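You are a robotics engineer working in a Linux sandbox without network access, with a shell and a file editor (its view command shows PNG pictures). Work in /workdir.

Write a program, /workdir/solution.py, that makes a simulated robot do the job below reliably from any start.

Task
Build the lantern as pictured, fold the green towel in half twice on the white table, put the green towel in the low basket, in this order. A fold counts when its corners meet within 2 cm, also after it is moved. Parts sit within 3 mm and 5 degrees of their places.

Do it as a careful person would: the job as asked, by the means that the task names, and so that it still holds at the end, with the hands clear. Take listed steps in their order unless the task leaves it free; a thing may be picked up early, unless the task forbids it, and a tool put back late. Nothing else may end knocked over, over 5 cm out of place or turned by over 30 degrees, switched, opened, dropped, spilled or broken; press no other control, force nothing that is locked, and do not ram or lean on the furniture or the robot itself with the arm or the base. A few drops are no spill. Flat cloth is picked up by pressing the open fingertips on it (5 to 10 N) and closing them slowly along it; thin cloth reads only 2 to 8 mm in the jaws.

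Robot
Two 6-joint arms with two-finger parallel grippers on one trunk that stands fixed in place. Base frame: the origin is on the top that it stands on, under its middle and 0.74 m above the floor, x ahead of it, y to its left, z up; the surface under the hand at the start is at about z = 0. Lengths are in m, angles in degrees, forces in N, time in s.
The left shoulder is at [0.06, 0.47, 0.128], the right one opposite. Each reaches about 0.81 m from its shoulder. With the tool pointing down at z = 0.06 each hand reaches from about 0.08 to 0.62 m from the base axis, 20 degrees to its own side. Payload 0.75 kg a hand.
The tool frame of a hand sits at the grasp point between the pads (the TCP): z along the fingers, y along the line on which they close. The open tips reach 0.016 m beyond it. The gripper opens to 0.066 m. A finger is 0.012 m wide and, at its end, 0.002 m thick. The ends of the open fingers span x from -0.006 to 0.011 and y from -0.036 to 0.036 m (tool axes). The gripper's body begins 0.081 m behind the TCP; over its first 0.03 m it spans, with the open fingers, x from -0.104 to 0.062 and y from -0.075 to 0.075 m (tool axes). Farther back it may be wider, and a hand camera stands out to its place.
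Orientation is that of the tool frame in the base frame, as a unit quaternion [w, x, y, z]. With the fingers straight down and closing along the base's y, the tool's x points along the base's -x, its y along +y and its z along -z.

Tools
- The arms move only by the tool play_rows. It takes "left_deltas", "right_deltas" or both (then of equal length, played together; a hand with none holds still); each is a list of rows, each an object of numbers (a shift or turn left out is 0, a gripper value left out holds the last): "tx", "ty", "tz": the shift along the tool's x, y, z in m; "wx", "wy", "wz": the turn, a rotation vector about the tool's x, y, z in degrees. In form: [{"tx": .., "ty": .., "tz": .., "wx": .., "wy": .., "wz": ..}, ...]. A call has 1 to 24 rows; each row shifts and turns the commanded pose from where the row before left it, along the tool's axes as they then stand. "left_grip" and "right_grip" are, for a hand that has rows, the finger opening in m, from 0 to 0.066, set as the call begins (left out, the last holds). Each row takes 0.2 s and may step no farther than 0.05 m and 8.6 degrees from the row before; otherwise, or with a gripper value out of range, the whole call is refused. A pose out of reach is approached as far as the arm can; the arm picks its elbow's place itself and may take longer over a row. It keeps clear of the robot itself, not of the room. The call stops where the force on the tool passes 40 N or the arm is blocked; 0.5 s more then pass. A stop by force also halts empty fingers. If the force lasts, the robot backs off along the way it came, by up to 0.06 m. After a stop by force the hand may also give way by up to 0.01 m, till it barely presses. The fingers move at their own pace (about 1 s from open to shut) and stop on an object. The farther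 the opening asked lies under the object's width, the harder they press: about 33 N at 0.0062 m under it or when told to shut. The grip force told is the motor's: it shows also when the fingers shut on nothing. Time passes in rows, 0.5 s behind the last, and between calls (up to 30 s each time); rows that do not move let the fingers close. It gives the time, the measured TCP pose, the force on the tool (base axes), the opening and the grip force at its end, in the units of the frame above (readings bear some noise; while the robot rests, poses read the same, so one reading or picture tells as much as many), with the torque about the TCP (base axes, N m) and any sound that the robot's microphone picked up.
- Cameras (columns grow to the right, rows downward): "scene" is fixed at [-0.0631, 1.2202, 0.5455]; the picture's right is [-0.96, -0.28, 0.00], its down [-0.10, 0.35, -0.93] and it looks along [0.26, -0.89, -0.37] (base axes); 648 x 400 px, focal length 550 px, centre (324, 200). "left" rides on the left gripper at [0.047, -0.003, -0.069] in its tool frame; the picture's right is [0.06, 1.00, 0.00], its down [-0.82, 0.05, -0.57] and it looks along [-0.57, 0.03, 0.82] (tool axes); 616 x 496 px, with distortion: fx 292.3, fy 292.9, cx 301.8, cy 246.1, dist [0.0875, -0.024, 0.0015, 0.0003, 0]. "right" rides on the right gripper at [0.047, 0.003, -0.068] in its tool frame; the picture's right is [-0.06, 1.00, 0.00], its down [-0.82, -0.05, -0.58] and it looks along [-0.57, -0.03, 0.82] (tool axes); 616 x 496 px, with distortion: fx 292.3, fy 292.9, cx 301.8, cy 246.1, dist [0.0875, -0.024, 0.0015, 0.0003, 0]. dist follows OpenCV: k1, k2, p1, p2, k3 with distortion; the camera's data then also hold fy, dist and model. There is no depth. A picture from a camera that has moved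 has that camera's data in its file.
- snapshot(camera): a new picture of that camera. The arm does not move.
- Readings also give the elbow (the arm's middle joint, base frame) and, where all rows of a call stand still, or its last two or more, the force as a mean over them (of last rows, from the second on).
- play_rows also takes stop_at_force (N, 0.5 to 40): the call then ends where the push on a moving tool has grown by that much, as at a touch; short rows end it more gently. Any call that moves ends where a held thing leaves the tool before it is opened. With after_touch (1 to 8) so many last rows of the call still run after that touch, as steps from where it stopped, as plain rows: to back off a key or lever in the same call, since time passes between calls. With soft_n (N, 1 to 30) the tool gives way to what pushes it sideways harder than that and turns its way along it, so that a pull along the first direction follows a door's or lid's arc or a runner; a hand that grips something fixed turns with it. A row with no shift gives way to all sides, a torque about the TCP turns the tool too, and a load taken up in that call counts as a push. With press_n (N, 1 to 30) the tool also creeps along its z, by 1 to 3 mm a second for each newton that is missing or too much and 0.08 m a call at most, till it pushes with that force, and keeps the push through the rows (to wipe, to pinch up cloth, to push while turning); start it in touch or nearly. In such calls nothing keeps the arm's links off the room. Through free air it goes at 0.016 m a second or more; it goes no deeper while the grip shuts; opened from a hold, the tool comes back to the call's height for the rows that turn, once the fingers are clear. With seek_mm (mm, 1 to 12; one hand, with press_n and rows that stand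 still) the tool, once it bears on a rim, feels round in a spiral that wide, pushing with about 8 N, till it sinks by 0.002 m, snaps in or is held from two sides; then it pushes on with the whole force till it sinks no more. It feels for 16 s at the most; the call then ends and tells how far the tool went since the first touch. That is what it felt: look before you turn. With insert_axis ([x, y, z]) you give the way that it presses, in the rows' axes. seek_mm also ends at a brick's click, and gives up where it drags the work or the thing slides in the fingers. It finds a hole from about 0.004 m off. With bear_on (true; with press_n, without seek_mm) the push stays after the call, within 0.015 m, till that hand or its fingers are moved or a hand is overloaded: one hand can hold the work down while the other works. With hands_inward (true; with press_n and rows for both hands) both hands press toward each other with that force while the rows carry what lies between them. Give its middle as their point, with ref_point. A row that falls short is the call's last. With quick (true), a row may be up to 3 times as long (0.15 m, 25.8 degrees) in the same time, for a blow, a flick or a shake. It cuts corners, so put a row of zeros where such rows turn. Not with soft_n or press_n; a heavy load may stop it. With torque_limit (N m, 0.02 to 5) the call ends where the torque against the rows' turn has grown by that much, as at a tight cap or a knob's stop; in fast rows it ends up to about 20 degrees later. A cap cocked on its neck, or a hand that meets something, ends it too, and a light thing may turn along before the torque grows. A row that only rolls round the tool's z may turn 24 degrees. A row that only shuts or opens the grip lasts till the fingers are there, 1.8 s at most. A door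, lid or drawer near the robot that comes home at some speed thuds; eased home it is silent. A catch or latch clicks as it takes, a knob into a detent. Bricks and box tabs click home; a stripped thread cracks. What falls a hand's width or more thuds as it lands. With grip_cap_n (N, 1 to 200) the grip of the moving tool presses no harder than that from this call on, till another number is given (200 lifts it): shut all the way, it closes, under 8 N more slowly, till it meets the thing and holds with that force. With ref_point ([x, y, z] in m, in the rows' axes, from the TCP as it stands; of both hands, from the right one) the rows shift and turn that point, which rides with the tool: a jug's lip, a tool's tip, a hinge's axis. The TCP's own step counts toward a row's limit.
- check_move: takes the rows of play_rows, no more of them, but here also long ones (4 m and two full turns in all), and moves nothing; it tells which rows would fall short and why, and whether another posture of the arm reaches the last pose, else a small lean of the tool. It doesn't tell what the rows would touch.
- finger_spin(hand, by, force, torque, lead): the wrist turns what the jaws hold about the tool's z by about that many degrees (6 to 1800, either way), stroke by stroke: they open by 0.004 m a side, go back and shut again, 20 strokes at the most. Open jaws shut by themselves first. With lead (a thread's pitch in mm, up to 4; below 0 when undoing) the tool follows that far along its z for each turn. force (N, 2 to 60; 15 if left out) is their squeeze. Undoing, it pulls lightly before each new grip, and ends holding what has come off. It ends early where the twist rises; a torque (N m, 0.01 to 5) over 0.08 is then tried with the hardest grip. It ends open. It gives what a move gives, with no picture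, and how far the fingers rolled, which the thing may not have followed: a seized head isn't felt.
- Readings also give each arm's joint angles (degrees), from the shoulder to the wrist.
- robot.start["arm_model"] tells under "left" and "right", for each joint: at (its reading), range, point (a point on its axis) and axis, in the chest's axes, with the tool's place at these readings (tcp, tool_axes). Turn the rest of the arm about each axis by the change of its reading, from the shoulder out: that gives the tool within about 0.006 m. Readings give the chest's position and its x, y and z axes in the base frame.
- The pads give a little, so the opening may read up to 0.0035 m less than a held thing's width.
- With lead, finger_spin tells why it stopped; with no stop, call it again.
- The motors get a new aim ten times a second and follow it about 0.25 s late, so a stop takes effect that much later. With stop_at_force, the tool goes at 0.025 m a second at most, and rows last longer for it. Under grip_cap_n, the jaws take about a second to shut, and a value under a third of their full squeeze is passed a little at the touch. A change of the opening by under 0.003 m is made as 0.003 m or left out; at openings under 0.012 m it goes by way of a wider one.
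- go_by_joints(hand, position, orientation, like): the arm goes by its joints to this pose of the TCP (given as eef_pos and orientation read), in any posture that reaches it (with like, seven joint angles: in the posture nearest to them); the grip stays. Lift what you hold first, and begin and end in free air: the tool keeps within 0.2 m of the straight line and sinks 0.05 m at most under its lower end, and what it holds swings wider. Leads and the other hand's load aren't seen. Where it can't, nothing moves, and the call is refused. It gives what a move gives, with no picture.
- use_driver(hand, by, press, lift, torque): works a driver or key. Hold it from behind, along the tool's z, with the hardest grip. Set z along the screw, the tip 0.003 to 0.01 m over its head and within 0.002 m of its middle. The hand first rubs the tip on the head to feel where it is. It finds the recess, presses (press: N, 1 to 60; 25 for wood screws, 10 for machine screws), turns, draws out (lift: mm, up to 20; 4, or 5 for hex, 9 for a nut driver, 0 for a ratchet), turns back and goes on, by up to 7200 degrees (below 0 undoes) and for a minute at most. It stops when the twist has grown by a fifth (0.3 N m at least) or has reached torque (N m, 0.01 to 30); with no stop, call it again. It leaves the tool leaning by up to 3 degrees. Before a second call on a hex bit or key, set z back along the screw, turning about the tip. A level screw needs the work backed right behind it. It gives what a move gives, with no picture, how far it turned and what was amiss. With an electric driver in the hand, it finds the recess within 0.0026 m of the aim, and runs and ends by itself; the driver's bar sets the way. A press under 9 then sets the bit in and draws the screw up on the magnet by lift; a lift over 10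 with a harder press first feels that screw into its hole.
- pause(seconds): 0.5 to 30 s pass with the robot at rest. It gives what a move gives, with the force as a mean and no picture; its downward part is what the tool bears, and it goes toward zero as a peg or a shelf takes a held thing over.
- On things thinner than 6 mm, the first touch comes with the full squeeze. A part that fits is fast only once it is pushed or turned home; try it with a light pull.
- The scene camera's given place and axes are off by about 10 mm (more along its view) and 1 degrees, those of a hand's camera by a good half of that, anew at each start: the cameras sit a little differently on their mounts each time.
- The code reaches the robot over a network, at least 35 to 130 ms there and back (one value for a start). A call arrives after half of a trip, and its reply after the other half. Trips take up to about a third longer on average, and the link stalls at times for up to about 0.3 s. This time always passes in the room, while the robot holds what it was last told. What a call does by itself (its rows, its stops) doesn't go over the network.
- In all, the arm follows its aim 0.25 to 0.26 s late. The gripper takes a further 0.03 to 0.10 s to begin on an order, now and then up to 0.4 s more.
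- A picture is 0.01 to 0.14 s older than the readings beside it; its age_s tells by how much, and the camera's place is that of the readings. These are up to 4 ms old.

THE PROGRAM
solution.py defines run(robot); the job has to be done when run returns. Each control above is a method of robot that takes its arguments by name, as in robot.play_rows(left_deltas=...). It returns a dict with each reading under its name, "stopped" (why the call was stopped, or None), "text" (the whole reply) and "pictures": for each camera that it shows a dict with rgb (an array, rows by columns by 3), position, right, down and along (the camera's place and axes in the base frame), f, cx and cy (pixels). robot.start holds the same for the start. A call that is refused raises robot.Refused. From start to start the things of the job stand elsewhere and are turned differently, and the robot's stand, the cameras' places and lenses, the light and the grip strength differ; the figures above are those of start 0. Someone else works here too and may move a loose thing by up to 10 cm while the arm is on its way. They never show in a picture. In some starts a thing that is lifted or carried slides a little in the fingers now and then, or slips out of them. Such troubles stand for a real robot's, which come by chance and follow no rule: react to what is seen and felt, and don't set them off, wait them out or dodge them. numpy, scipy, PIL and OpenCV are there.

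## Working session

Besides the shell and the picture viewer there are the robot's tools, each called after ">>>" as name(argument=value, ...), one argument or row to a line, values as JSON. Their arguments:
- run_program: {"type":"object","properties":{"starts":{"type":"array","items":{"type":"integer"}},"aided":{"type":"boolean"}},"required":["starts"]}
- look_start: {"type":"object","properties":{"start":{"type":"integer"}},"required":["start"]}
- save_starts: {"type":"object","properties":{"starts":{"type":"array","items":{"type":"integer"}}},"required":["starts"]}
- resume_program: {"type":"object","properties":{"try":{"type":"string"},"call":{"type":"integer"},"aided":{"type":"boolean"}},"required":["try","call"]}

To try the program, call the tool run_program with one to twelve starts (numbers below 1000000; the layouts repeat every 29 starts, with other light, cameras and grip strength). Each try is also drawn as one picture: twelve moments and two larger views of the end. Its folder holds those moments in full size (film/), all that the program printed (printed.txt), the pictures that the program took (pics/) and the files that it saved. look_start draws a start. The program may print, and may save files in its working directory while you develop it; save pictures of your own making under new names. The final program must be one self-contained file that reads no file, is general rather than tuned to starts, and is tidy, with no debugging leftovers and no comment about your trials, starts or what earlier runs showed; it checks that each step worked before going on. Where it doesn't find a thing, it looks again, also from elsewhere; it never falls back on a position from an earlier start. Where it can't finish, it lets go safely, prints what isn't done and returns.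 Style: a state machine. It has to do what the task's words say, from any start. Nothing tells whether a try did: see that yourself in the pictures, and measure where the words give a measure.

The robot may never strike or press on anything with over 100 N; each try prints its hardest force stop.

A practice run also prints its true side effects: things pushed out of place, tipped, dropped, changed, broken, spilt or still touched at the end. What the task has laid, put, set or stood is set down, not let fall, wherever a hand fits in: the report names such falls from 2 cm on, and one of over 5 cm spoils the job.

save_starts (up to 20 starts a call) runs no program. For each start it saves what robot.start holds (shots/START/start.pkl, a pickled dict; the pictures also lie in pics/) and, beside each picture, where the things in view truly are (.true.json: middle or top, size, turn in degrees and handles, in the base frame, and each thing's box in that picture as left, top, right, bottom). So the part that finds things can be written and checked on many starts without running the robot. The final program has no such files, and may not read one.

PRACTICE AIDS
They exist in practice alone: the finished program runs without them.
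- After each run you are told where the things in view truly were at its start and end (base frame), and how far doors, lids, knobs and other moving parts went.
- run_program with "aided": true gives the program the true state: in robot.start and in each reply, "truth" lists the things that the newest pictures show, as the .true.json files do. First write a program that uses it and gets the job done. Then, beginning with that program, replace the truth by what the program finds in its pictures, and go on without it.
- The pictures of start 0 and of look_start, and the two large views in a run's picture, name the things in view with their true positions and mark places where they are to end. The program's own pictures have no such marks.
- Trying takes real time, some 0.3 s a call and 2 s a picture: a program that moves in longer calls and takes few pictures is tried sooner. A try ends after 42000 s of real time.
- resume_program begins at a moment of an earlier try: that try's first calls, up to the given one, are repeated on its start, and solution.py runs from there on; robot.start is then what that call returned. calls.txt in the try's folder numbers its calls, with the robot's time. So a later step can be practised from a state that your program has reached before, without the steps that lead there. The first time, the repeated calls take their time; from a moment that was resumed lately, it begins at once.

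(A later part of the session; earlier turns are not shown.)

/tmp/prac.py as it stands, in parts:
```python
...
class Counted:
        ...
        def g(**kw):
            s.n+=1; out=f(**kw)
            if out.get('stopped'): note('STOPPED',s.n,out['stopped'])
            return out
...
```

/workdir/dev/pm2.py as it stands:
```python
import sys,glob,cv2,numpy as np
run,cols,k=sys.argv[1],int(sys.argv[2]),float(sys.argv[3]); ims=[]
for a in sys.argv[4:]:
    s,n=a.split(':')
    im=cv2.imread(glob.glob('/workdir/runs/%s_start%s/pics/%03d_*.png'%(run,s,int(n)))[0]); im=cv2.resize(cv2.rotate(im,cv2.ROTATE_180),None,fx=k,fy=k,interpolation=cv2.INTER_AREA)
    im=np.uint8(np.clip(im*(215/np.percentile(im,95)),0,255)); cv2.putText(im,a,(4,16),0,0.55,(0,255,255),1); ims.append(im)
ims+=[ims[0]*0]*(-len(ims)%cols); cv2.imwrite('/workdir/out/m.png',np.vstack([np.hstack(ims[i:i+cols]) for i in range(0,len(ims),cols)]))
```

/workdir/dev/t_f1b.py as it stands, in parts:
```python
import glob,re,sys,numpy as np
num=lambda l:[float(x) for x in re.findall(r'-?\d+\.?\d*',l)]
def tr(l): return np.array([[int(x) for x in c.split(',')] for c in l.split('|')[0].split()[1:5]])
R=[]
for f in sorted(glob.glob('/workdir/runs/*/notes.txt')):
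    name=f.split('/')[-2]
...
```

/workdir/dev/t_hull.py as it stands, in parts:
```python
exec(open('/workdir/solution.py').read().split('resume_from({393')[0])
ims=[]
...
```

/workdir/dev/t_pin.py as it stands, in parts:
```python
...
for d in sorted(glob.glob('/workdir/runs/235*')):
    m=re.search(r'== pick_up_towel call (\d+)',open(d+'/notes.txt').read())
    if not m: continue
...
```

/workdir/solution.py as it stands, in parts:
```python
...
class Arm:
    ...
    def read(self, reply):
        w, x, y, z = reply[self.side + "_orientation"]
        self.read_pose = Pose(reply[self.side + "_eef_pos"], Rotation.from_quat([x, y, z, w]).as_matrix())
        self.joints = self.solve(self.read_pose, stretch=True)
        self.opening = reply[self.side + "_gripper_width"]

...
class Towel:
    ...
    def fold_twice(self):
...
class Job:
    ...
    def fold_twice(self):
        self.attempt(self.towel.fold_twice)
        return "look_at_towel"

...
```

```bash
cd /workdir && python3 dev/pm2.py 237 5 0.62 453:382 453:413 453:417 453:469 453:504 457:395 457:400 457:433 457:466 457:509 457:545 455:379 455:383 455:408 455:451; ls runs/237_start454/pics | grep png | sed 's/\.png//; s/_left/L/; s/_right/R/' | tail -85 | tr '\n' ' '
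```

```text
420R 424L 440L 446L 448L 450L 462L 464L 467R 469R 470R 485R 486R 500R 501R 503R 504R 508L 510L 513R 526L 528L 530L 534R 535R 537R 538R 541L 543L 545L 547R 550R 552R 554R 556R 560L 562L 564L 567R 568R 579R 580R 597R 598R 600R 601R 604L 606L 609R 625L 627L 629L 632R 633R 635R 636R 639L 641L 643L 645R 648R 650R 652R 655R 658L 660L 662L 665R 666R 679R 680R 682R 683R 686L 688L 690L 692R 717R 720R 722R 724R 732R 734R 737R 738R 
```

View /workdir/out/m.png

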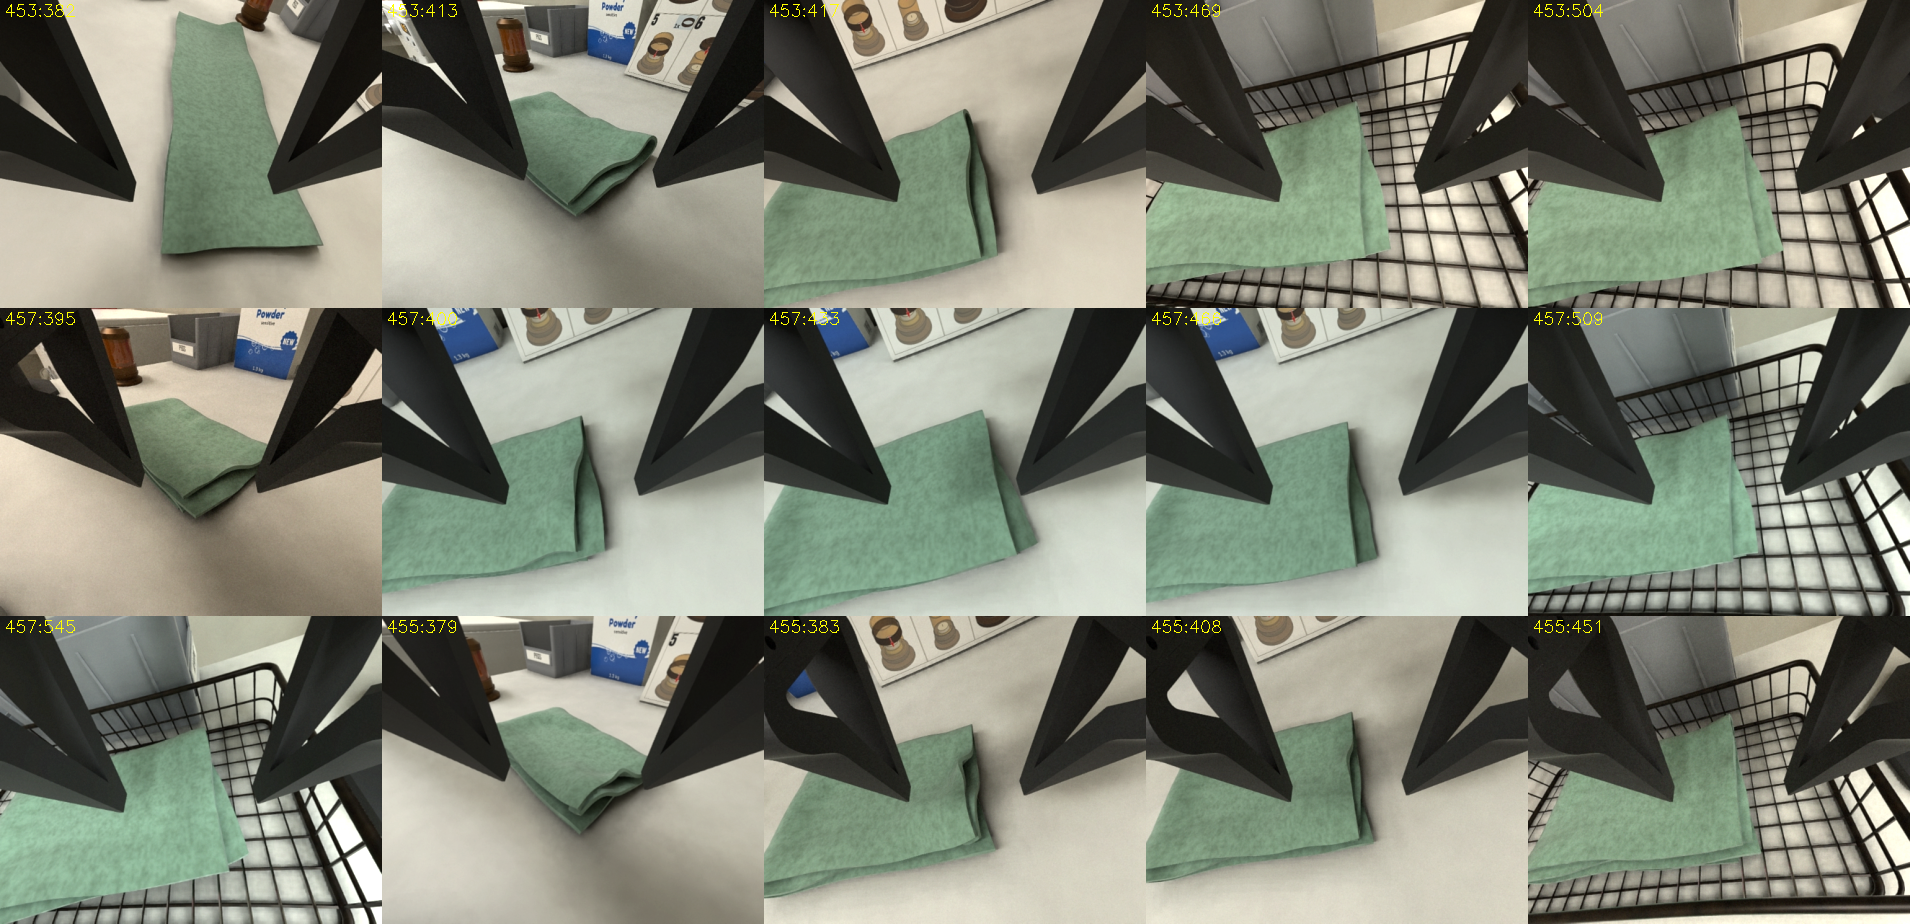

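```bash
cd /workdir && python3 - <<'E'
import glob,re,sys,numpy as np
num=lambda l:[float(x) for x in re.findall(r'-?\d+\.?\d*',l)]
def tr(l): return np.array([[int(x) for x in c.split(',')] for c in l.split('|')[0].split()[1:5]])
R=[]
for f in sorted(glob.glob('/workdir/runs/*/notes.txt')):
    name=f.split('/')[-2]
    if int(name[:3])<170: continue
    t=open(f).read()
    m=re.search(r'== fold_twice.*?\n(.*?)==',t,re.S)
    if not m: continue
    aim=re.findall(r'SECOND_AIM.*=.*\{.left.: *\((.*?)\)\}',open(f.replace('notes.txt','solution.py')).read())
    L=m.group(1).split('\n'); T=[tr(l) for l in L if l.startswith('TRUTH')]
    P=[tr(l) for l in t[:m.start()].split('\n') if l.startswith('TRUTH')]
    c=[num(l) for l in L if l.startswith('carried')]
    if len(T)<2 or not P or len(c)<2: continue
    w=num([l for l in L if l.startswith('shut')][0]); p=[num(l) for l in L if l.startswith('pinch')]; g=[num(l) for l in L if l.startswith('goal')]; ld=[num(l) for l in L if l.startswith('landing')]
    e=T[1]-T[1][0]
    R.append((c[0][-1],'%s %-4s aim %-14s w%.1f>%.1f pre32 %3d | s %3d %3d %3d  up-low %5.1f | o %3d %3d %3d goal %s land %s'%(name[:3],name[9:],aim[-1] if aim else '?',w[0],c[0][-1],(P[-1][3]-P[-1][2])[1],*e[1:,1],(e[2,1]+e[3,1]-e[1,1])/2,*-e[1:,0],g[0],ld)))
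for r in sorted(R): print(r[1])
E
python3 dev/pm2.py 237 5 0.62 454:420 454:440 454:446 454:467 454:470 454:486 454:501 454:504 454:513 454:526 454:535 454:550 454:568 454:609 454:692; ls runs/237_start454/pics | grep png | sed 's/\.png//; s/_left/L/; s/_right/R/' | tail -115 | head -30 | tr '\n' ' '
```

```text
176 343  aim 0.024, -0.001  w6.3>4.4 pre32  14 | s -13 -15   2  up-low   0.0 | o  -5 -13 -25 goal [2.0, -1.0] land []
176 339  aim 0.024, -0.001  w4.8>4.6 pre32  12 | s -14 -15  -7  up-low  -4.0 | o  -7 -13 -21 goal [1.0, 11.0] land []
209 373  aim 0.0245, -0.001 w5.7>4.6 pre32  12 | s -11 -12  11  up-low   5.0 | o  -2  -4  -6 goal [2.0, -7.0] land []
209 374  aim 0.0245, -0.001 w6.8>4.7 pre32   8 | s  -9 -19   2  up-low  -4.0 | o   2   0   4 goal [4.0, -12.0] land []
227 407  aim 0.0235, -0.001 w6.5>4.7 pre32  10 | s  -9 -14   8  up-low   1.5 | o  -1  -3  -6 goal [-3.0, -14.0] land []
235 438  aim 0.0235, 0.0005 w5.2>4.7 pre32  10 | s  -9 -15   1  up-low  -2.5 | o   2   8  10 goal [-4.0, -8.0] land [[28.0]]
176 345  aim 0.024, -0.001  w6.4>4.8 pre32  16 | s -16  -4   1  up-low   6.5 | o  -8 -10 -20 goal [-2.0, 7.0] land []
236 447  aim 0.0235, 0.0005 w6.3>4.8 pre32  12 | s -12  -5   2  up-low   4.5 | o  -3   4  -1 goal [6.0, 1.0] land [[28.0]]
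175 352  aim 0.02, -0.001   w5.3>4.9 pre32  13 | s -11  -7  17  up-low  10.5 | o   1 -17 -11 goal [-2.0, -10.0] land []
209 388  aim 0.0245, -0.001 w5.0>4.9 pre32  13 | s -10  -4   1  up-low   3.5 | o  -1  14  13 goal [-7.0, 2.0] land []
230 1025 aim 0.0235, -0.001 w6.2>5.0 pre32  18 | s -12  -5  -1  up-low   3.0 | o -16   0   0 goal [1.0, -12.0] land [[28.0]]
231 1025 aim 0.0235, -0.001 w7.1>5.0 pre32  13 | s -11  -4   2  up-low   4.5 | o  -8  -2  -2 goal [-2.0, -8.0] land [[28.0]]
235 406  aim 0.0235, 0.0005 w6.8>5.0 pre32  11 | s -12 -10  -3  up-low  -0.5 | o   1   0  -9 goal [-6.0, -13.0] land [[28.0]]
235 413  aim 0.0235, 0.0005 w7.3>5.0 pre32   9 | s  -7  -6  12  up-low   6.5 | o   6   9  -1 goal [-8.0, -12.0] land [[28.0]]
236 435  aim 0.0235, 0.0005 w7.0>5.3 pre32  19 | s -19  -4  -1  up-low   7.0 | o  -6  -1  -4 goal [-3.0, -2.0] land [[28.0]]
175 327  aim 0.02, -0.001   w5.8>5.4 pre32  14 | s -14  -4   1  up-low   5.5 | o  -5  -2  -2 goal [7.0, 15.0] land []
175 331  aim 0.02, -0.001   w6.6>5.8 pre32  12 | s -13 -10  -1  up-low   1.0 | o   2   0  -6 goal [0.0, 2.0] land []
232 329  aim 0.0235, -0.001 w6.8>5.8 pre32  12 | s -11 -16   2  up-low  -1.5 | o  -3 -15 -13 goal [1.0, -1.0] land [[28.0]]
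176 346  aim 0.024, -0.001  w6.6>5.9 pre32  11 | s -11 -11  -8  up-low  -4.0 | o  -3  -2  -6 goal [-1.0, -2.0] land []
230 425  aim 0.0235, -0.001 w6.2>5.9 pre32  23 | s -10  -3   7  up-low   7.0 | o  -3  -5  -4 goal [-2.0, 1.0] land [[28.0]]
197 362  aim 0.0225, -0.001 w6.5>6.1 pre32  11 | s -11  -5   1  up-low   3.5 | o  -1  -1   1 goal [3.0, 1.0] land []
209 372  aim 0.0245, -0.001 w6.5>6.1 pre32  10 | s -11 -13  -2  up-low  -2.0 | o  -1  -3   0 goal [3.0, -10.0] land []
209 381  aim 0.0245, -0.001 w6.5>6.1 pre32   9 | s  -8 -15  -9  up-low  -8.0 | o   0  -7  -3 goal [2.0, 14.0] land []
209 390  aim 0.0245, -0.001 w6.7>6.2 pre32  13 | s  -9 -12  -5  up-low  -4.0 | o  -5  -7  -6 goal [-5.0, -8.0] land []
197 366  aim 0.0225, -0.001 w6.6>6.3 pre32  12 | s -11  -7  -5  up-low  -0.5 | o  -4  -3  -3 goal [0.0, 9.0] land []
197 371  aim 0.0225, -0.001 w7.6>6.3 pre32  13 | s -11  -2   7  up-low   8.0 | o  -3   6  10 goal [6.0, 11.0] land []
235 388  aim 0.0235, 0.0005 w6.8>6.3 pre32  16 | s -16  -6  -4  up-low   3.0 | o  -7  -2  -1 goal [0.0, 3.0] land [[28.0]]
175 299  aim 0.02, -0.001   w6.9>6.4 pre32  13 | s -11   2  17  up-low  15.0 | o  -1  -3   3 goal [5.0, -5.0] land []
176 342  aim 0.024, -0.001  w7.0>6.4 pre32  14 | s -11  -8  -3  up-low   0.0 | o   0   1   2 goal [4.0, 8.0] land []
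209 391  aim 0.0245, -0.001 w7.0>6.4 pre32  14 | s -14  -2   0  up-low   6.0 | o  -7   2   3 goal [-2.0, 11.0] land []
235 410  aim 0.0235, 0.0005 w7.3>6.4 pre32  14 | s -11 -17   7  up-low   0.5 | o   5 -19   0 goal [4.0, -14.0] land [[28.0]]
235 435  aim 0.0235, 0.0005 w6.7>6.4 pre32  11 | s -14 -22  -7  up-low  -7.5 | o   6  -1   1 goal [4.0, -12.0] land [[28.0]]
236 448  aim 0.0235, 0.0005 w6.9>6.4 pre32  15 | s -13  -5  -2  up-low   3.0 | o -16  -2  -2 goal [1.0, -6.0] land [[28.0]]
175 326  aim 0.02, -0.001   w7.2>6.5 pre32  16 | s -12  -7  -1  up-low   2.0 | o   2   3  -7 goal [-4.0, -1.0] land []
175 332  aim 0.02, -0.001   w6.8>6.5 pre32  12 | s -13 -11  -6  up-low  -2.0 | o   2   1  -2 goal [7.0, 12.0] land []
230 345  aim 0.0235, -0.001 w7.3>6.6 pre32  10 | s -12 -16 -10  up-low  -7.0 | o   3  -5  -6 goal [1.0, 3.0] land [[28.0]]
176 335  aim 0.024, -0.001  w7.0>6.7 pre32  12 | s -12  -7   7  up-low   6.0 | o  -1   1   5 goal [1.0, -2.0] land []
235 448  aim 0.0235, 0.0005 w7.1>6.7 pre32  11 | s -13 -12  -6  up-low  -2.5 | o   1   3  -3 goal [9.0, 10.0] land [[28.0]]
236 388  aim 0.0235, 0.0005 w6.8>6.7 pre32  14 | s -10  -3  11  up-low   9.0 | o  -1   1   9 goal [3.0, 2.0] land [[28.0]]
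236 431  aim 0.0235, 0.0005 w7.1>6.7 pre32  14 | s -14  -1   3  up-low   8.0 | o  -3  -4  -2 goal [2.0, -3.0] land [[28.0]]
175 323  aim 0.02, -0.001   w6.9>6.8 pre32   8 | s  -7 -10   4  up-low   0.5 | o   6   2  -3 goal [6.0, -3.0] land []
177 336  aim 0.024, -0.001  w7.0>6.8 pre32  21 | s  47  24  25  up-low   1.0 | o  -3 -13   2 goal [4.0, -3.0] land []
209 387  aim 0.0245, -0.001 w7.2>6.8 pre32  11 | s -11 -11   5  up-low   2.5 | o  -2  -7   2 goal [1.0, -3.0] land []
227 405  aim 0.0235, -0.001 w7.2>6.8 pre32  10 | s -12 -15  -3  up-low  -3.0 | o  -6  -4  -3 goal [-5.0, 1.0] land []
230 329  aim 0.0235, -0.001 w7.2>6.8 pre32  25 | s -13 -14   1  up-low   0.0 | o -12  -4   3 goal [-11.0, -1.0] land [[28.0]]
175 295  aim 0.02, -0.001   w7.1>6.9 pre32  13 | s -12   1   5  up-low   9.0 | o  -2   2   3 goal [3.0, 12.0] land []
175 290  aim 0.02, -0.001   w7.5>7.0 pre32  11 | s -11 -11   2  up-low   1.0 | o  -1  -2   2 goal [9.0, 8.0] land []
176 341  aim 0.024, -0.001  w7.3>7.0 pre32  13 | s -11   2   4  up-low   8.5 | o  -1  -1  -2 goal [4.0, -5.0] land []
176 344  aim 0.024, -0.001  w7.4>7.0 pre32  12 | s -11 -11   1  up-low   0.5 | o   0  -3   1 goal [7.0, 7.0] land []
209 389  aim 0.0245, -0.001 w7.7>7.0 pre32   9 | s -10 -19  -2  up-low  -5.5 | o   3  -2  -3 goal [4.0, 0.0] land []
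230 423  aim 0.0235, -0.001 w7.6>7.0 pre32  12 | s -10 -11  -6  up-low  -3.5 | o   1  -1   1 goal [1.0, 2.0] land [[28.0]]
236 413  aim 0.0235, 0.0005 w7.3>7.0 pre32  13 | s -12 -13   1  up-low   0.0 | o  -1  -5   1 goal [3.0, -2.0] land [[28.0]]
176 337  aim 0.024, -0.001  w7.4>7.1 pre32  12 | s -10  -9   2  up-low   1.5 | o   2   2   7 goal [2.0, -13.0] land []
235 431  aim 0.0235, 0.0005 w7.4>7.1 pre32  11 | s -13 -27 -15  up-low -14.5 | o   4   4  -2 goal [7.0, -5.0] land [[28.0]]
227 406  aim 0.0235, -0.001 w7.6>7.2 pre32   9 | s  -8  -9  -7  up-low  -4.0 | o   2   0   1 goal [-3.0, -7.0] land []
230 1034 aim 0.0235, -0.001 w7.4>7.2 pre32  16 | s -13 -12   2  up-low   1.5 | o  -7  -2   2 goal [-8.0, 8.0] land [[28.0]]
235 447  aim 0.0235, 0.0005 w7.6>7.3 pre32  12 | s -12 -11   4  up-low   2.5 | o  -5  -4  -7 goal [3.0, 9.0] land [[28.0]]
175 311  aim 0.02, -0.001   w7.8>7.4 pre32  15 | s -14  -1   8  up-low  10.5 | o   2   5   4 goal [4.0, -5.0] land []
236 410  aim 0.0235, 0.0005 w7.9>7.7 pre32  -3 | s 132 256  81  up-low 102.5 | o -131 -251 -80 goal [0.0, 0.0] land [[28.0]]
175 340  aim 0.02, -0.001   w8.0>7.8 pre32  11 | s -10 -14  -2  up-low  -3.0 | o   2   1   0 goal [2.0, -9.0] land []
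236 443  aim 0.0235, 0.0005 w9.3>8.4 pre32  10 | s -10 -22  -7  up-low  -9.5 | o   1  -6   1 goal [1.0, -4.0] land [[28.0]]
176 338  aim 0.024, -0.001  w9.4>9.0 pre32   8 | s  -9 -18  -5  up-low  -7.0 | o  -3  -9  -4 goal [1.0, -4.0] land []
227 411  aim 0.0235, -0.001 w10.3>9.7 pre32   9 | s  -8 -17  -4  up-low  -6.5 | o  -1   2   8 goal [-2.0, -7.0] land []
235 443  aim 0.0235, 0.0005 w10.5>10.2 pre32   8 | s  -7 -11   0  up-low  -2.0 | o   4  -1  -2 goal [1.0, -4.0] land [[28.0]]
227 404  aim 0.0235, -0.001 w10.6>10.4 pre32   7 | s  -7 -16  -1  up-low  -5.0 | o   4   3   6 goal [-4.0, 0.0] land []
227 410  aim 0.0235, -0.001 w10.4>10.4 pre32   8 | s  -7 -17   0  up-low  -5.0 | o   6   3   5 goal [-2.0, -3.0] land []
209 384  aim 0.0245, -0.001 w11.2>10.8 pre32   9 | s  -7 -13   1  up-low  -2.5 | o   5   3   5 goal [0.0, -9.0] land []
176 334  aim 0.024, -0.001  w11.6>11.4 pre32  11 | s -10 -16   0  up-low  -3.0 | o   3   3  -3 goal [1.0, -2.0] land []
175 329  aim 0.02, -0.001   w12.6>12.2 pre32   9 | s -10  -6   1  up-low   2.5 | o   2  -3  -3 goal [1.0, -1.0] land []
227 413  aim 0.0235, -0.001 w12.6>12.6 pre32  10 | s  -9 -13  -7  up-low  -5.5 | o  -1  -3   1 goal [-4.0, -5.0] land []
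248R 275L 278R 282L 285R 302L 304L 306L 308L 310R 323L 344L 346L 348L 350L 359L 362L 364L 366L 368R 376L 385R 386L 398L 401R 405R 407L 410R 411R 419R 
```

View /workdir/out/m.png

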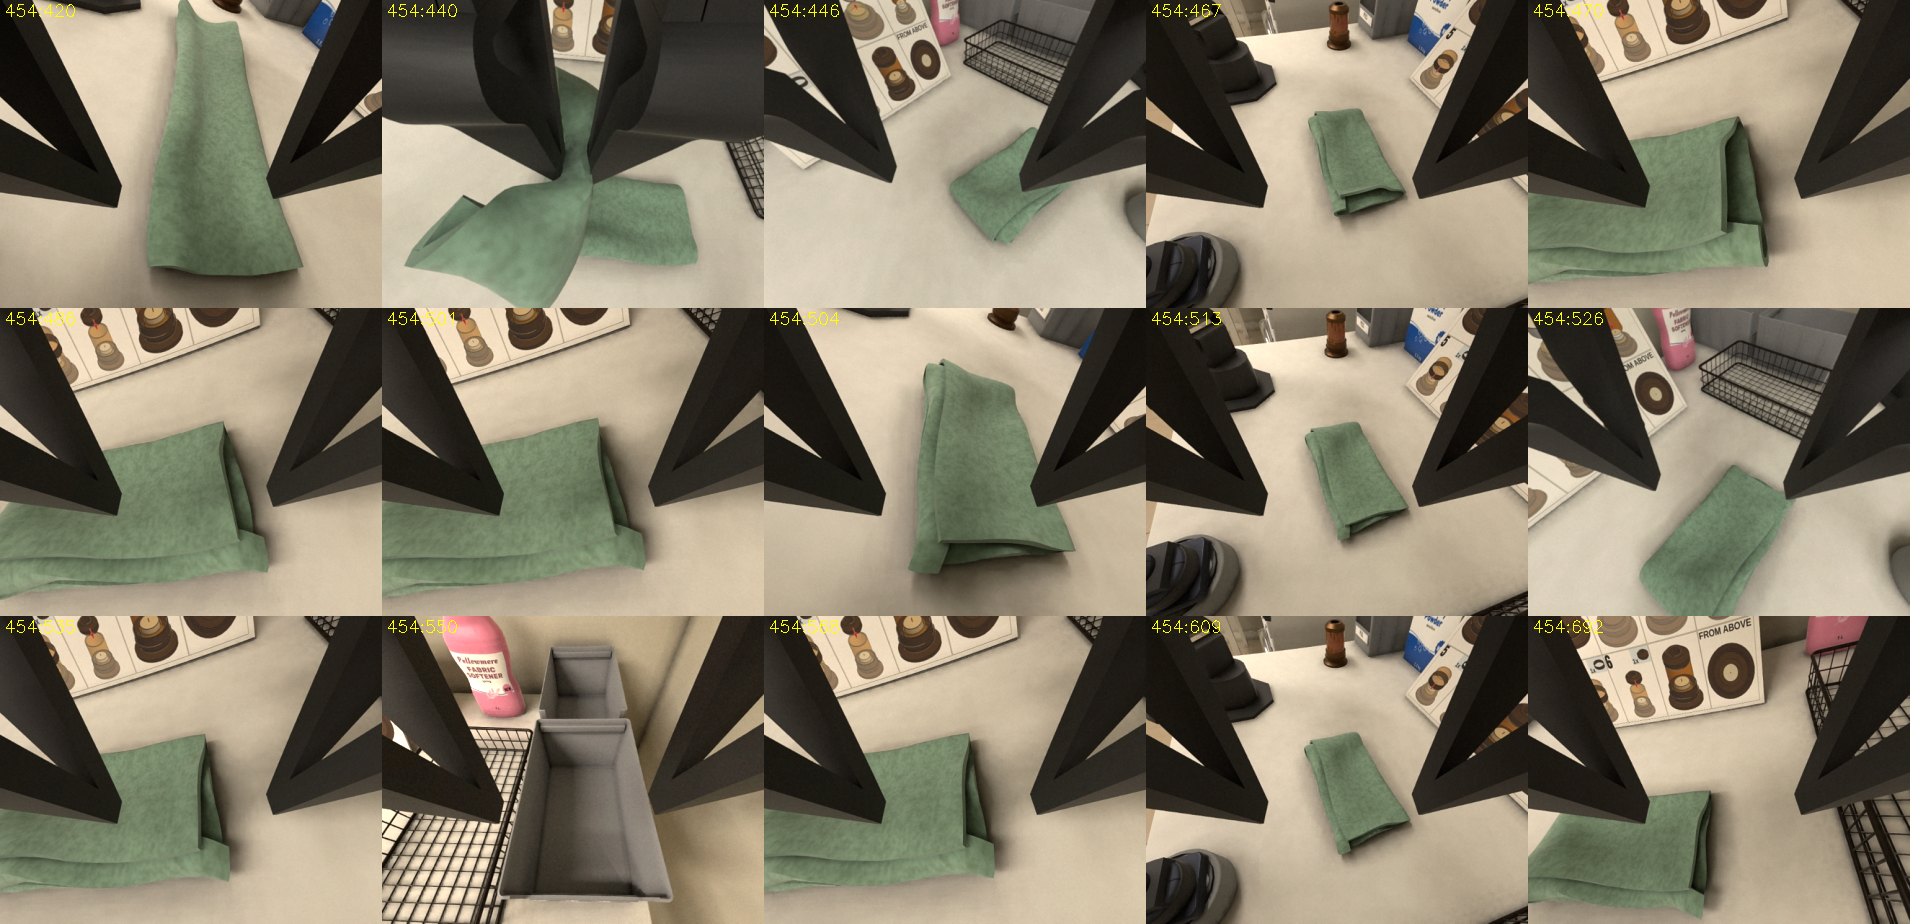

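```bash
cd /workdir && python3 - <<'E'
import glob,re,sys,numpy as np
num=lambda l:[float(x) for x in re.findall(r'-?\d+\.?\d*',l)]
def tr(l): return np.array([[int(x) for x in c.split(',')] for c in l.split('|')[0].split()[1:5]])
R=[]
for f in sorted(glob.glob('/workdir/runs/*/notes.txt')):
    name=f.split('/')[-2]
    if int(name[:3])<170: continue
    t=open(f).read()
    m=re.search(r'== fold_twice.*?\n(.*?)==',t,re.S)
    if not m: continue
    src=open(f.replace('notes.txt','solution.py')).read()
    L=m.group(1).split('\n'); T=[tr(l) for l in L if l.startswith('TRUTH')]
    rest=t[m.end()-2:]; mf=re.search(r'misfit left.*',rest)
    if len(T)<2 or not mf: continue
    mf=num(mf.group(0)); e=T[1]-T[1][0]
    if np.abs(e).max()>45: continue
    pre=rest.split('== pick_up')[0]; end=pre.split('== even_side')[0]
    led=[num(l)[0] for l in end.split('\n') if l.startswith('ledge')]
    seq=[tr(l) for l in end.split('\n') if l.startswith('TRUTH')][:-1]
    R.append((e[2,1],mf[3]-mf[1],mf[3],'%s %-4s s %3d %3d %3d | top-out %3d top-goal %3d overhang %3d | ledges %s %s'%(name[:3],name[9:],*e[1:,1],mf[1],mf[3],mf[1]-mf[3],led,' '.join('%s(%d)'%((q-q[0])[1:,1],q[0,1]-T[1][0,1]) for q in seq))))
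for r in sorted(R): print(r[-1])
E
for r in 166 170 175 176 197 209; do grep -h -A1 "^LAY" $(ls -d runs/${r}_* | head -1)/solution.py; done; python3 dev/t_stat.py 160 | head -40 | cut -c1-130
```

```text
235 431  s -13 -27 -15 | top-out  14 top-goal   7 overhang   6 | ledges [17.0, 1.0] [-13 -28 -28](-13)
236 443  s -10 -22  -7 | top-out  10 top-goal  10 overhang   0 | ledges [16.0, 10.0] [-10 -22 -10](-12)
235 435  s -14 -22  -7 | top-out  13 top-goal  19 overhang  -6 | ledges [14.0, 10.0] [-15 -22 -11](-14)
209 389  s -10 -19  -2 | top-out  17 top-goal  11 overhang   5 | ledges [22.0, 17.0, 17.0] [-11 -26 -11](-7) [-11 -24 -12](-23)
209 374  s  -9 -19   2 | top-out  21 top-goal  20 overhang   0 | ledges [24.0, 21.0, 17.0, 14.0, 19.0, 27.0] [ -9 -19   2](29) [-11 -22  -2](15) [-12 -22  -5](1) [-12 -22  -8](-13) [-11 -21 -22](-25) [-11 -22 -27](-24)
176 338  s  -9 -18  -5 | top-out  11 top-goal  10 overhang   0 | ledges [13.0] [ -9 -18  -5](23)
227 411  s  -8 -17  -4 | top-out  11 top-goal   6 overhang   4 | ledges [17.0, 12.0] [ -7 -18  -7](-14)
227 410  s  -7 -17   0 | top-out  15 top-goal  15 overhang   0 | ledges [18.0, 15.0, 10.0] [ -8 -18  -4](-14) [ -9 -18  -8](-26)
235 410  s -11 -17   7 | top-out  15 top-goal  21 overhang  -6 | ledges [21.0, 9.0] [-11 -15  -1](-9)
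176 334  s -10 -16   0 | top-out  16 top-goal  15 overhang   0 | ledges [19.0, 11.0] [-10 -16  -6](-10)
227 404  s  -7 -16  -1 | top-out  16 top-goal  18 overhang  -2 | ledges [19.0, 14.0, 13.0] [ -9 -19  -5](-12) [-10 -20  -6](-27)
232 329  s -11 -16   2 | top-out  -5 top-goal   0 overhang  -5 | ledges [18.0, 7.0] [-11 -17  -6](-7)
230 345  s -12 -16 -10 | top-out   4 top-goal   9 overhang  -5 | ledges [5.0] 
209 381  s  -8 -15  -9 | top-out  -5 top-goal  -4 overhang  -1 | ledges [7.0] 
235 438  s  -9 -15   1 | top-out  14 top-goal  18 overhang  -4 | ledges [19.0, 12.0] [ -9 -17  -6](-11)
227 405  s -12 -15  -3 | top-out   9 top-goal  13 overhang  -4 | ledges [12.0] 
176 343  s -13 -15   2 | top-out  18 top-goal  23 overhang  -5 | ledges [] 
176 339  s -14 -15  -7 | top-out   9 top-goal  15 overhang  -6 | ledges [5.0] 
227 407  s  -9 -14   8 | top-out  21 top-goal  27 overhang  -6 | ledges [26.0, 18.0, 13.0] [ -9 -13   4](-11) [ -9 -14  -3](-21)
175 340  s -10 -14  -2 | top-out  11 top-goal  18 overhang  -7 | ledges [14.0, 7.0] [ -9 -14  -8](-10)
230 329  s -13 -14   1 | top-out  14 top-goal  22 overhang  -8 | ledges [17.0, 10.0] [-11 -13   1](13) [-10 -13  -2](1)
209 372  s -11 -13  -2 | top-out   8 top-goal   7 overhang   0 | ledges [13.0] 
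209 384  s  -7 -13   1 | top-out  11 top-goal  12 overhang  -1 | ledges [14.0, 13.0] [-10 -15  -2](-11)
227 413  s  -9 -13  -7 | top-out  -4 top-goal   0 overhang  -4 | ledges [6.0] 
236 413  s -12 -13   1 | top-out  10 top-goal  17 overhang  -7 | ledges [15.0, 11.0] [-11 -14  -3](-13)
209 373  s -11 -12  11 | top-out  22 top-goal  26 overhang  -4 | ledges [26.0, 19.0, 14.0, 11.0] [-11 -13   7](-11) [-10 -13   4](-26) [-11 -14  -2](-37)
230 1034 s -13 -12   2 | top-out  13 top-goal  20 overhang  -7 | ledges [17.0, 9.0] [-13 -11  -2](-9)
209 390  s  -9 -12  -5 | top-out   6 top-goal  17 overhang -11 | ledges [11.0] 
235 448  s -13 -12  -6 | top-out   8 top-goal  19 overhang -11 | ledges [9.0] 
235 447  s -12 -11   4 | top-out  -3 top-goal  -4 overhang   1 | ledges [20.0, 13.0] [-13 -13  -1](-9)
235 443  s  -7 -11   0 | top-out  10 top-goal  12 overhang  -2 | ledges [13.0] 
230 423  s -10 -11  -6 | top-out  -3 top-goal   2 overhang  -5 | ledges [7.0] 
176 344  s -11 -11   1 | top-out  12 top-goal  18 overhang  -6 | ledges [13.0] 
176 346  s -11 -11  -8 | top-out  -5 top-goal   2 overhang  -7 | ledges [4.0] 
209 387  s -11 -11   5 | top-out  15 top-goal  22 overhang  -7 | ledges [19.0, 17.0, 15.0, 12.0] [-11 -10   6](16) [-12 -14   2](4) [-11 -14   0](-10) [-10 -14  -3](-23)
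175 290  s -11 -11   2 | top-out  13 top-goal  21 overhang  -8 | ledges [15.0, 10.0] [-11 -11  -2](-11)
175 332  s -13 -11  -6 | top-out   8 top-goal  18 overhang -10 | ledges [10.0] 
175 323  s  -7 -10   4 | top-out  13 top-goal  14 overhang  -1 | ledges [17.0, 10.0] [ -9 -12  -1](-11)
175 331  s -13 -10  -1 | top-out  13 top-goal  18 overhang  -5 | ledges [16.0, 6.0] [-14 -10  -6](-7)
235 406  s -12 -10  -3 | top-out  11 top-goal  21 overhang -10 | ledges [11.0] 
176 337  s -10  -9   2 | top-out  12 top-goal  20 overhang  -8 | ledges [10.0] 
227 406  s  -8  -9  -7 | top-out  -5 top-goal   5 overhang -10 | ledges [3.0] 
176 342  s -11  -8  -3 | top-out  -1 top-goal   7 overhang  -8 | ledges [8.0] 
175 352  s -11  -7  17 | top-out  -2 top-goal   1 overhang  -3 | ledges [32.0, 21.0, 21.0] [-11 -14  10](-6) [-11 -15   9](-6)
197 366  s -11  -7  -5 | top-out   2 top-goal   7 overhang  -5 | ledges [7.0] 
175 326  s -12  -7  -1 | top-out  11 top-goal  16 overhang  -5 | ledges [14.0, 3.0] [-13  -8  -8](-8)
176 335  s -12  -7   7 | top-out  18 top-goal  25 overhang  -7 | ledges [19.0, 15.0, 7.0] [-13 -11   2](-12) [-13 -12  -5](-19)
235 388  s -16  -6  -4 | top-out   9 top-goal  10 overhang  -1 | ledges [13.0] 
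175 329  s -10  -6   1 | top-out  12 top-goal  16 overhang  -4 | ledges [11.0] 
235 413  s  -7  -6  12 | top-out  21 top-goal  28 overhang  -7 | ledges [22.0, 11.0] [-6 -8  6](-5)
236 447  s -12  -5   2 | top-out  16 top-goal  15 overhang   0 | ledges [15.0, 9.0] [-12  -8  -3](-8)
197 362  s -11  -5   1 | top-out   3 top-goal  10 overhang  -7 | ledges [12.0] 
230 1025 s -12  -5  -1 | top-out  10 top-goal  19 overhang  -9 | ledges [9.0] 
236 448  s -13  -5  -2 | top-out   1 top-goal  13 overhang -12 | ledges [4.0] 
176 345  s -16  -4   1 | top-out  20 top-goal  18 overhang   2 | ledges [21.0, 12.0] [-18  -5  -4](-16)
236 435  s -19  -4  -1 | top-out  16 top-goal  16 overhang   0 | ledges [22.0, 22.0, 18.0, 18.0] [-21  -3   0](-17) [-20  -3  -2](-30) [-20  -4  -4](-40)
175 327  s -14  -4   1 | top-out  19 top-goal  23 overhang  -4 | ledges [19.0, 10.0] [-13  -4  -3](-4)
231 1025 s -11  -4   2 | top-out   2 top-goal   7 overhang  -5 | ledges [13.0] 
209 388  s -10  -4   1 | top-out   8 top-goal  18 overhang -10 | ledges [9.0] 
236 388  s -10  -3  11 | top-out  21 top-goal  25 overhang  -4 | ledges [23.0, 16.0, 11.0] [-11  -5   5](-10) [-10  -6   1](-16)
230 425  s -10  -3   7 | top-out  16 top-goal  21 overhang  -5 | ledges [19.0, 11.0] [-10  -3   1](-9)
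209 391  s -14  -2   0 | top-out  12 top-goal  17 overhang  -5 | ledges [16.0, 14.0, 13.0] [-14  -3  -2](-19) [-13  -3  -3](-36)
197 371  s -11  -2   7 | top-out  18 top-goal  24 overhang  -6 | ledges [20.0, 11.0] [-11  -3  -1](-8)
236 431  s -14  -1   3 | top-out  16 top-goal  18 overhang  -2 | ledges [18.0, 16.0, 15.0] [-14  -2   0](-17) [-14  -1   0](-35)
175 311  s -14  -1   8 | top-out  26 top-goal  32 overhang  -6 | ledges [26.0, 19.0, 19.0] [-14  -1   2](-10) [-14  -2   2](-27)
175 295  s -12   1   5 | top-out  21 top-goal  24 overhang  -3 | ledges [19.0, 14.0, 15.0] [-13  -1   0](-16) [-11  -1   0](-32)
175 299  s -11   2  17 | top-out  29 top-goal  31 overhang  -2 | ledges [32.0, 31.0] [-11   1  17](-13)
176 341  s -11   2   4 | top-out  22 top-goal  28 overhang  -6 | ledges [23.0, 13.0] [-12   6   3](-13)
LAYER = 0.005                              # what each layer of the towel adds to its height

--
LAY = [(0.06, 0.25, 0.315, 30, 6), (0.135, 0.25, 0.222, 42, 7), (0.1, 0.3, 0.183, 42, 4), (0.028, 0.5, 0.107, 42, 6),
       (-0.03, 0.6, 0.055, 30, 5), (-0.065, 0.6, 0.038, 30, 4)]
LAYER = 0.005                              # what each layer of the towel adds to its height

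--
LAY = [(0.06, 0.25, 0.315, 30, 6), (0.135, 0.25, 0.222, 42, 7), (0.1, 0.3, 0.183, 42, 4), (0.028, 0.5, 0.107, 42, 6),
       (-0.03, 0.6, 0.055, 30, 5), (-0.065, 0.6, 0.038, 30, 4)]
LAYER = 0.005                              # what each layer of the towel adds to its height

--
LAY = [(0.06, 0.25, 0.315, 30, 6), (0.135, 0.25, 0.222, 42, 7), (0.1, 0.3, 0.183, 42, 4), (0.028, 0.5, 0.107, 42, 6),
       (-0.03, 0.6, 0.055, 30, 5), (-0.065, 0.6, 0.038, 30, 4)]
LAYER = 0.005                              # what each layer of the towel adds to its height

--
LAY = [(0.06, 0.25, 0.315, 30, 6), (0.135, 0.25, 0.222, 42, 7), (0.1, 0.3, 0.183, 42, 4), (0.028, 0.5, 0.107, 42, 6),
       (-0.03, 0.6, 0.055, 30, 5), (-0.065, 0.6, 0.038, 30, 4)]
175 290  F2 s-11 -11   2 o -1  -2   2 M13 | PRE s-11 -11  -2 o -2  -2   2 M11 | LAY s-12 -14  -5 o -3  -5   0 M14 | END s-12 -14  
175 295  F2 s-12   1   5 o -2   2   3 M17 | PRE s-11  -1   0 o -5   4   5 M14 | LAY s -4  12  18 o -4   6  11 M26 | END s -4  12  
175 299  F2 s-11   2  17 o -1  -3   3 M28 | PRE s-11   1  17 o -1  -1   7 M29 | LAY s-12   2  22 o  0   0   0 M34 | END s-16  -5  
175 311  F2 s-14  -1   8 o  2   5   4 M22 | PRE s-14  -2   2 o  0   6   7 M17 | LAY s -8  -4  -1 o  1   0   4 M 8 | END s -8  -4  
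175 323  F2 s -7 -10   4 o  6   2  -3 M14 | PRE s -8 -11   1 o  6   4   4 M12 | LAY s  4  -1   8 o  0  -3  -6 M10 | END s  4  -1  
175 326  F2 s-12  -7  -1 o  2   3  -7 M14 | PRE s-13  -7  -7 o  1   3  -2 M13 | LAY s -1   4  12 o  5   7   4 M13 | END s -1   4  
175 327  F2 s-14  -4   1 o -5  -2  -2 M15 | PRE s-13  -4  -3 o -5  -1  -2 M13 | LAY s-10  -1   3 o -4  -2   2 M14 | END s-10  -2  
175 329  F2 s-10  -6   1 o  2  -3  -3 M12 | PRE s-10  -6   1 o  2  -3  -3 M12 | LAY s  1   2  13 o  0  -5  -4 M13 | END s  2   3  
175 331  F2 s-13 -10  -1 o  2   0  -6 M14 | PRE s-14 -10  -5 o  2   2  -1 M14 | LAY s-10  -8   0 o  2   3   0 M10 | END s-10  -8  
175 332  F2 s-13 -11  -6 o  2   1  -2 M13 | PRE s-13 -11  -6 o  2   1  -2 M13 | LAY s-10  -9  -2 o  5   7   3 M11 | END s-10  -9  
175 340  F2 s-10 -14  -2 o  2   1   0 M14 | PRE s -9 -14  -8 o  2   2   1 M14 | LAY s-11 -11   0 o  3   5   8 M12 | END s-11 -11  
175 352  F2 s-11  -7  17 o  1 -17 -11 M30 | PRE s-11 -16  10 o  0 -18 -10 M27 | LAY s -8  -4  15 o -1 -19  -8 M24 | END s -8  -4  
176 334  F2 s-10 -16   0 o  3   3  -3 M17 | PRE s-10 -16  -5 o  1   5   3 M16 | LAY s -8  -8   6 o  1   4   4 M14 | END s -9  -9  
176 335  F2 s-12  -7   7 o -1   1   5 M19 | PRE s-13 -12  -5 o -4  -1   6 M13 | LAY s -8  -1   6 o -2   3  11 M19 | END s -7   0  
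176 337  F2 s-10  -9   2 o  2   2   7 M13 | PRE s-10  -9   2 o  2   2   7 M13 | LAY s -6  -2   9 o  3   5  11 M17 | END s -6  -2  
176 338  F2 s -9 -18  -5 o -3  -9  -4 M20 | PRE s -9 -18  -5 o -3 -10  -3 M20 | LAY s -7  -6  11 o -4 -10   1 M20 | END s -7  -6  
176 339  F2 s-14 -15  -7 o -7 -13 -21 M22 | PRE s-14 -18  -7 o -5  -7  -7 M19 | LAY s -8  -7   3 o -3  -4  -1 M11 | END s -8  -7  
176 341  F2 s-11   2   4 o -1  -1  -2 M15 | PRE s-12   6   3 o -2   4   3 M18 | LAY s -7   2   8 o  1   1   8 M16 | END s -7   0  
176 342  F2 s-11  -8  -3 o  0   1   2 M11 | PRE s-11  -8  -3 o  0   1   2 M11 | LAY s -6   1   6 o  2   6   8 M13 | END s -6   1  
176 343  F2 s-13 -15   2 o -5 -13 -25 M25 | PRE s-13 -15   2 o -4  -9  -6 M17 | LAY s -8  -6  13 o  0  -5  -5 M21 | END s -9  -8  
176 344  F2 s-11 -11   1 o  0  -3   1 M12 | PRE s-11 -11   1 o  0  -3   1 M12 | LAY s -9  -2   9 o -1   0   4 M18 | END s -8  -3  
176 345  F2 s-16  -4   1 o -8 -10 -20 M20 | PRE s-17  -3   0 o -8  -5 -11 M18 | LAY s-14   4   8 o -9  -4 -11 M22 | END s-12   6  
176 346  F2 s-11 -11  -8 o -3  -2  -6 M11 | PRE s-11 -11  -8 o -3  -2  -6 M11 | LAY s -6  -1   4 o -2  -1   1 M10 | END s -6  -1  
177 336  F2 s 47  24  25 o -3 -13   2 M47 | PRE s 46  27  15 o  2 -10  11 M46 | LAY s 64  48  40 o  2   2   8 M64 | END s 64  48  
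197 362  F2 s-11  -5   1 o -1  -1   1 M12 | PRE s-11  -5   1 o -1  -1   1 M12 | LAY s -8   3   9 o -2  -1   0 M17 | END s -7   2  
197 366  F2 s-11  -7  -5 o -4  -3  -3 M11 | PRE s-11  -7  -5 o -4  -3  -3 M11 | LAY s -7   4  10 o -1   2   4 M17 | END s -7   1  
197 371  F2 s-11  -2   7 o -3   6  10 M22 | PRE s-11  -3  -1 o -5   5  10 M18 | LAY s -8   1   7 o -2   8  14 M21 | END s -8   1  
201 371  PRE s -9  -3   3 o  5   4  10 M13 | LAY s -5  -2   7 o  5   1   6 M12 | END s -7  -4  -6 o  4   0   4 M 8
209 372  F2 s-11 -13  -2 o -1  -3   0 M13 | PRE s-11 -13  -2 o -1  -3   0 M13 | LAY s -6  -4   9 o  0  -3   4 M15 | END s -7  -5  
209 373  F2 s-11 -12  11 o -2  -4  -6 M23 | PRE s-11 -14  -2 o -6  -8  -7 M16 | LAY s -7 -11  -1 o  2  -2  -5 M11 | END s -7 -11  
209 374  F2 s -9 -19   2 o  2   0   4 M21 | PRE s-11 -21 -26 o  1  -3   2 M26 | LAY s -6  -7  -1 o  6   9  13 M13 | END s -6  -7  
209 381  F2 s -8 -15  -9 o  0  -7  -3 M16 | PRE s -8 -15  -9 o  0  -7  -3 M16 | LAY s -7  -8  -1 o  4   0   7 M 9 | END s -7  -8  
209 384  F2 s -7 -13   1 o  5   3   5 M14 | PRE s-10 -15  -2 o  4   2   5 M15 | LAY s -4  -5   9 o  5   6  11 M14 | END s -3  -6  
209 387  F2 s-11 -11   5 o -2  -7   2 M18 | PRE s-11 -14  -2 o -7 -10   4 M18 | LAY s -8 -13   2 o -2  -9   3 M19 | END s -8 -13  
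209 388  F2 s-10  -4   1 o -1  14  13 M17 | PRE s-10  -4   1 o -1  14  13 M17 | LAY s-13  -3   4 o -5  15  19 M29 | END s-13  -3  
209 389  F2 s-10 -19  -2 o  3  -2  -3 M19 | PRE s-11 -24 -12 o  4  -2  -1 M24 | LAY s -6  -5   7 o  3   2   3 M13 | END s -7 -10  
209 390  F2 s -9 -12  -5 o -5  -7  -6 M13 | PRE s-10 -12  -5 o -6  -5   3 M13 | LAY s -9  -6  -1 o -5  -4   5 M12 | END s -9  -6  
209 391  F2 s-14  -2   0 o -7   2   3 M17 | PRE s-13  -3  -3 o-12   5   5 M19 | LAY s -8  -2   0 o-10   0   1 M13 | END s -8  -2  
227 404  F2 s -7 -16  -1 o  4   3   6 M16 | PRE s-10 -20  -6 o  3   1   6 M20 | LAY s -7 -10   7 o -4   5  11 M20 | END s -7 -10  
227 405  F2 s-12 -15  -3 o -6  -4  -3 M15 | PRE s-12 -15  -3 o -6  -4  -3 M15 | LAY s -5 -12  -1 o -5  -2   9 M15 | END s -5 -12  grep: runs/166_start312/solution.py: No such file or directory
grep: runs/170_start298/solution.py: No such file or directory
Exception ignored on flushing sys.stdout:
BrokenPipeError: [Errno 32] Broken pipe
```

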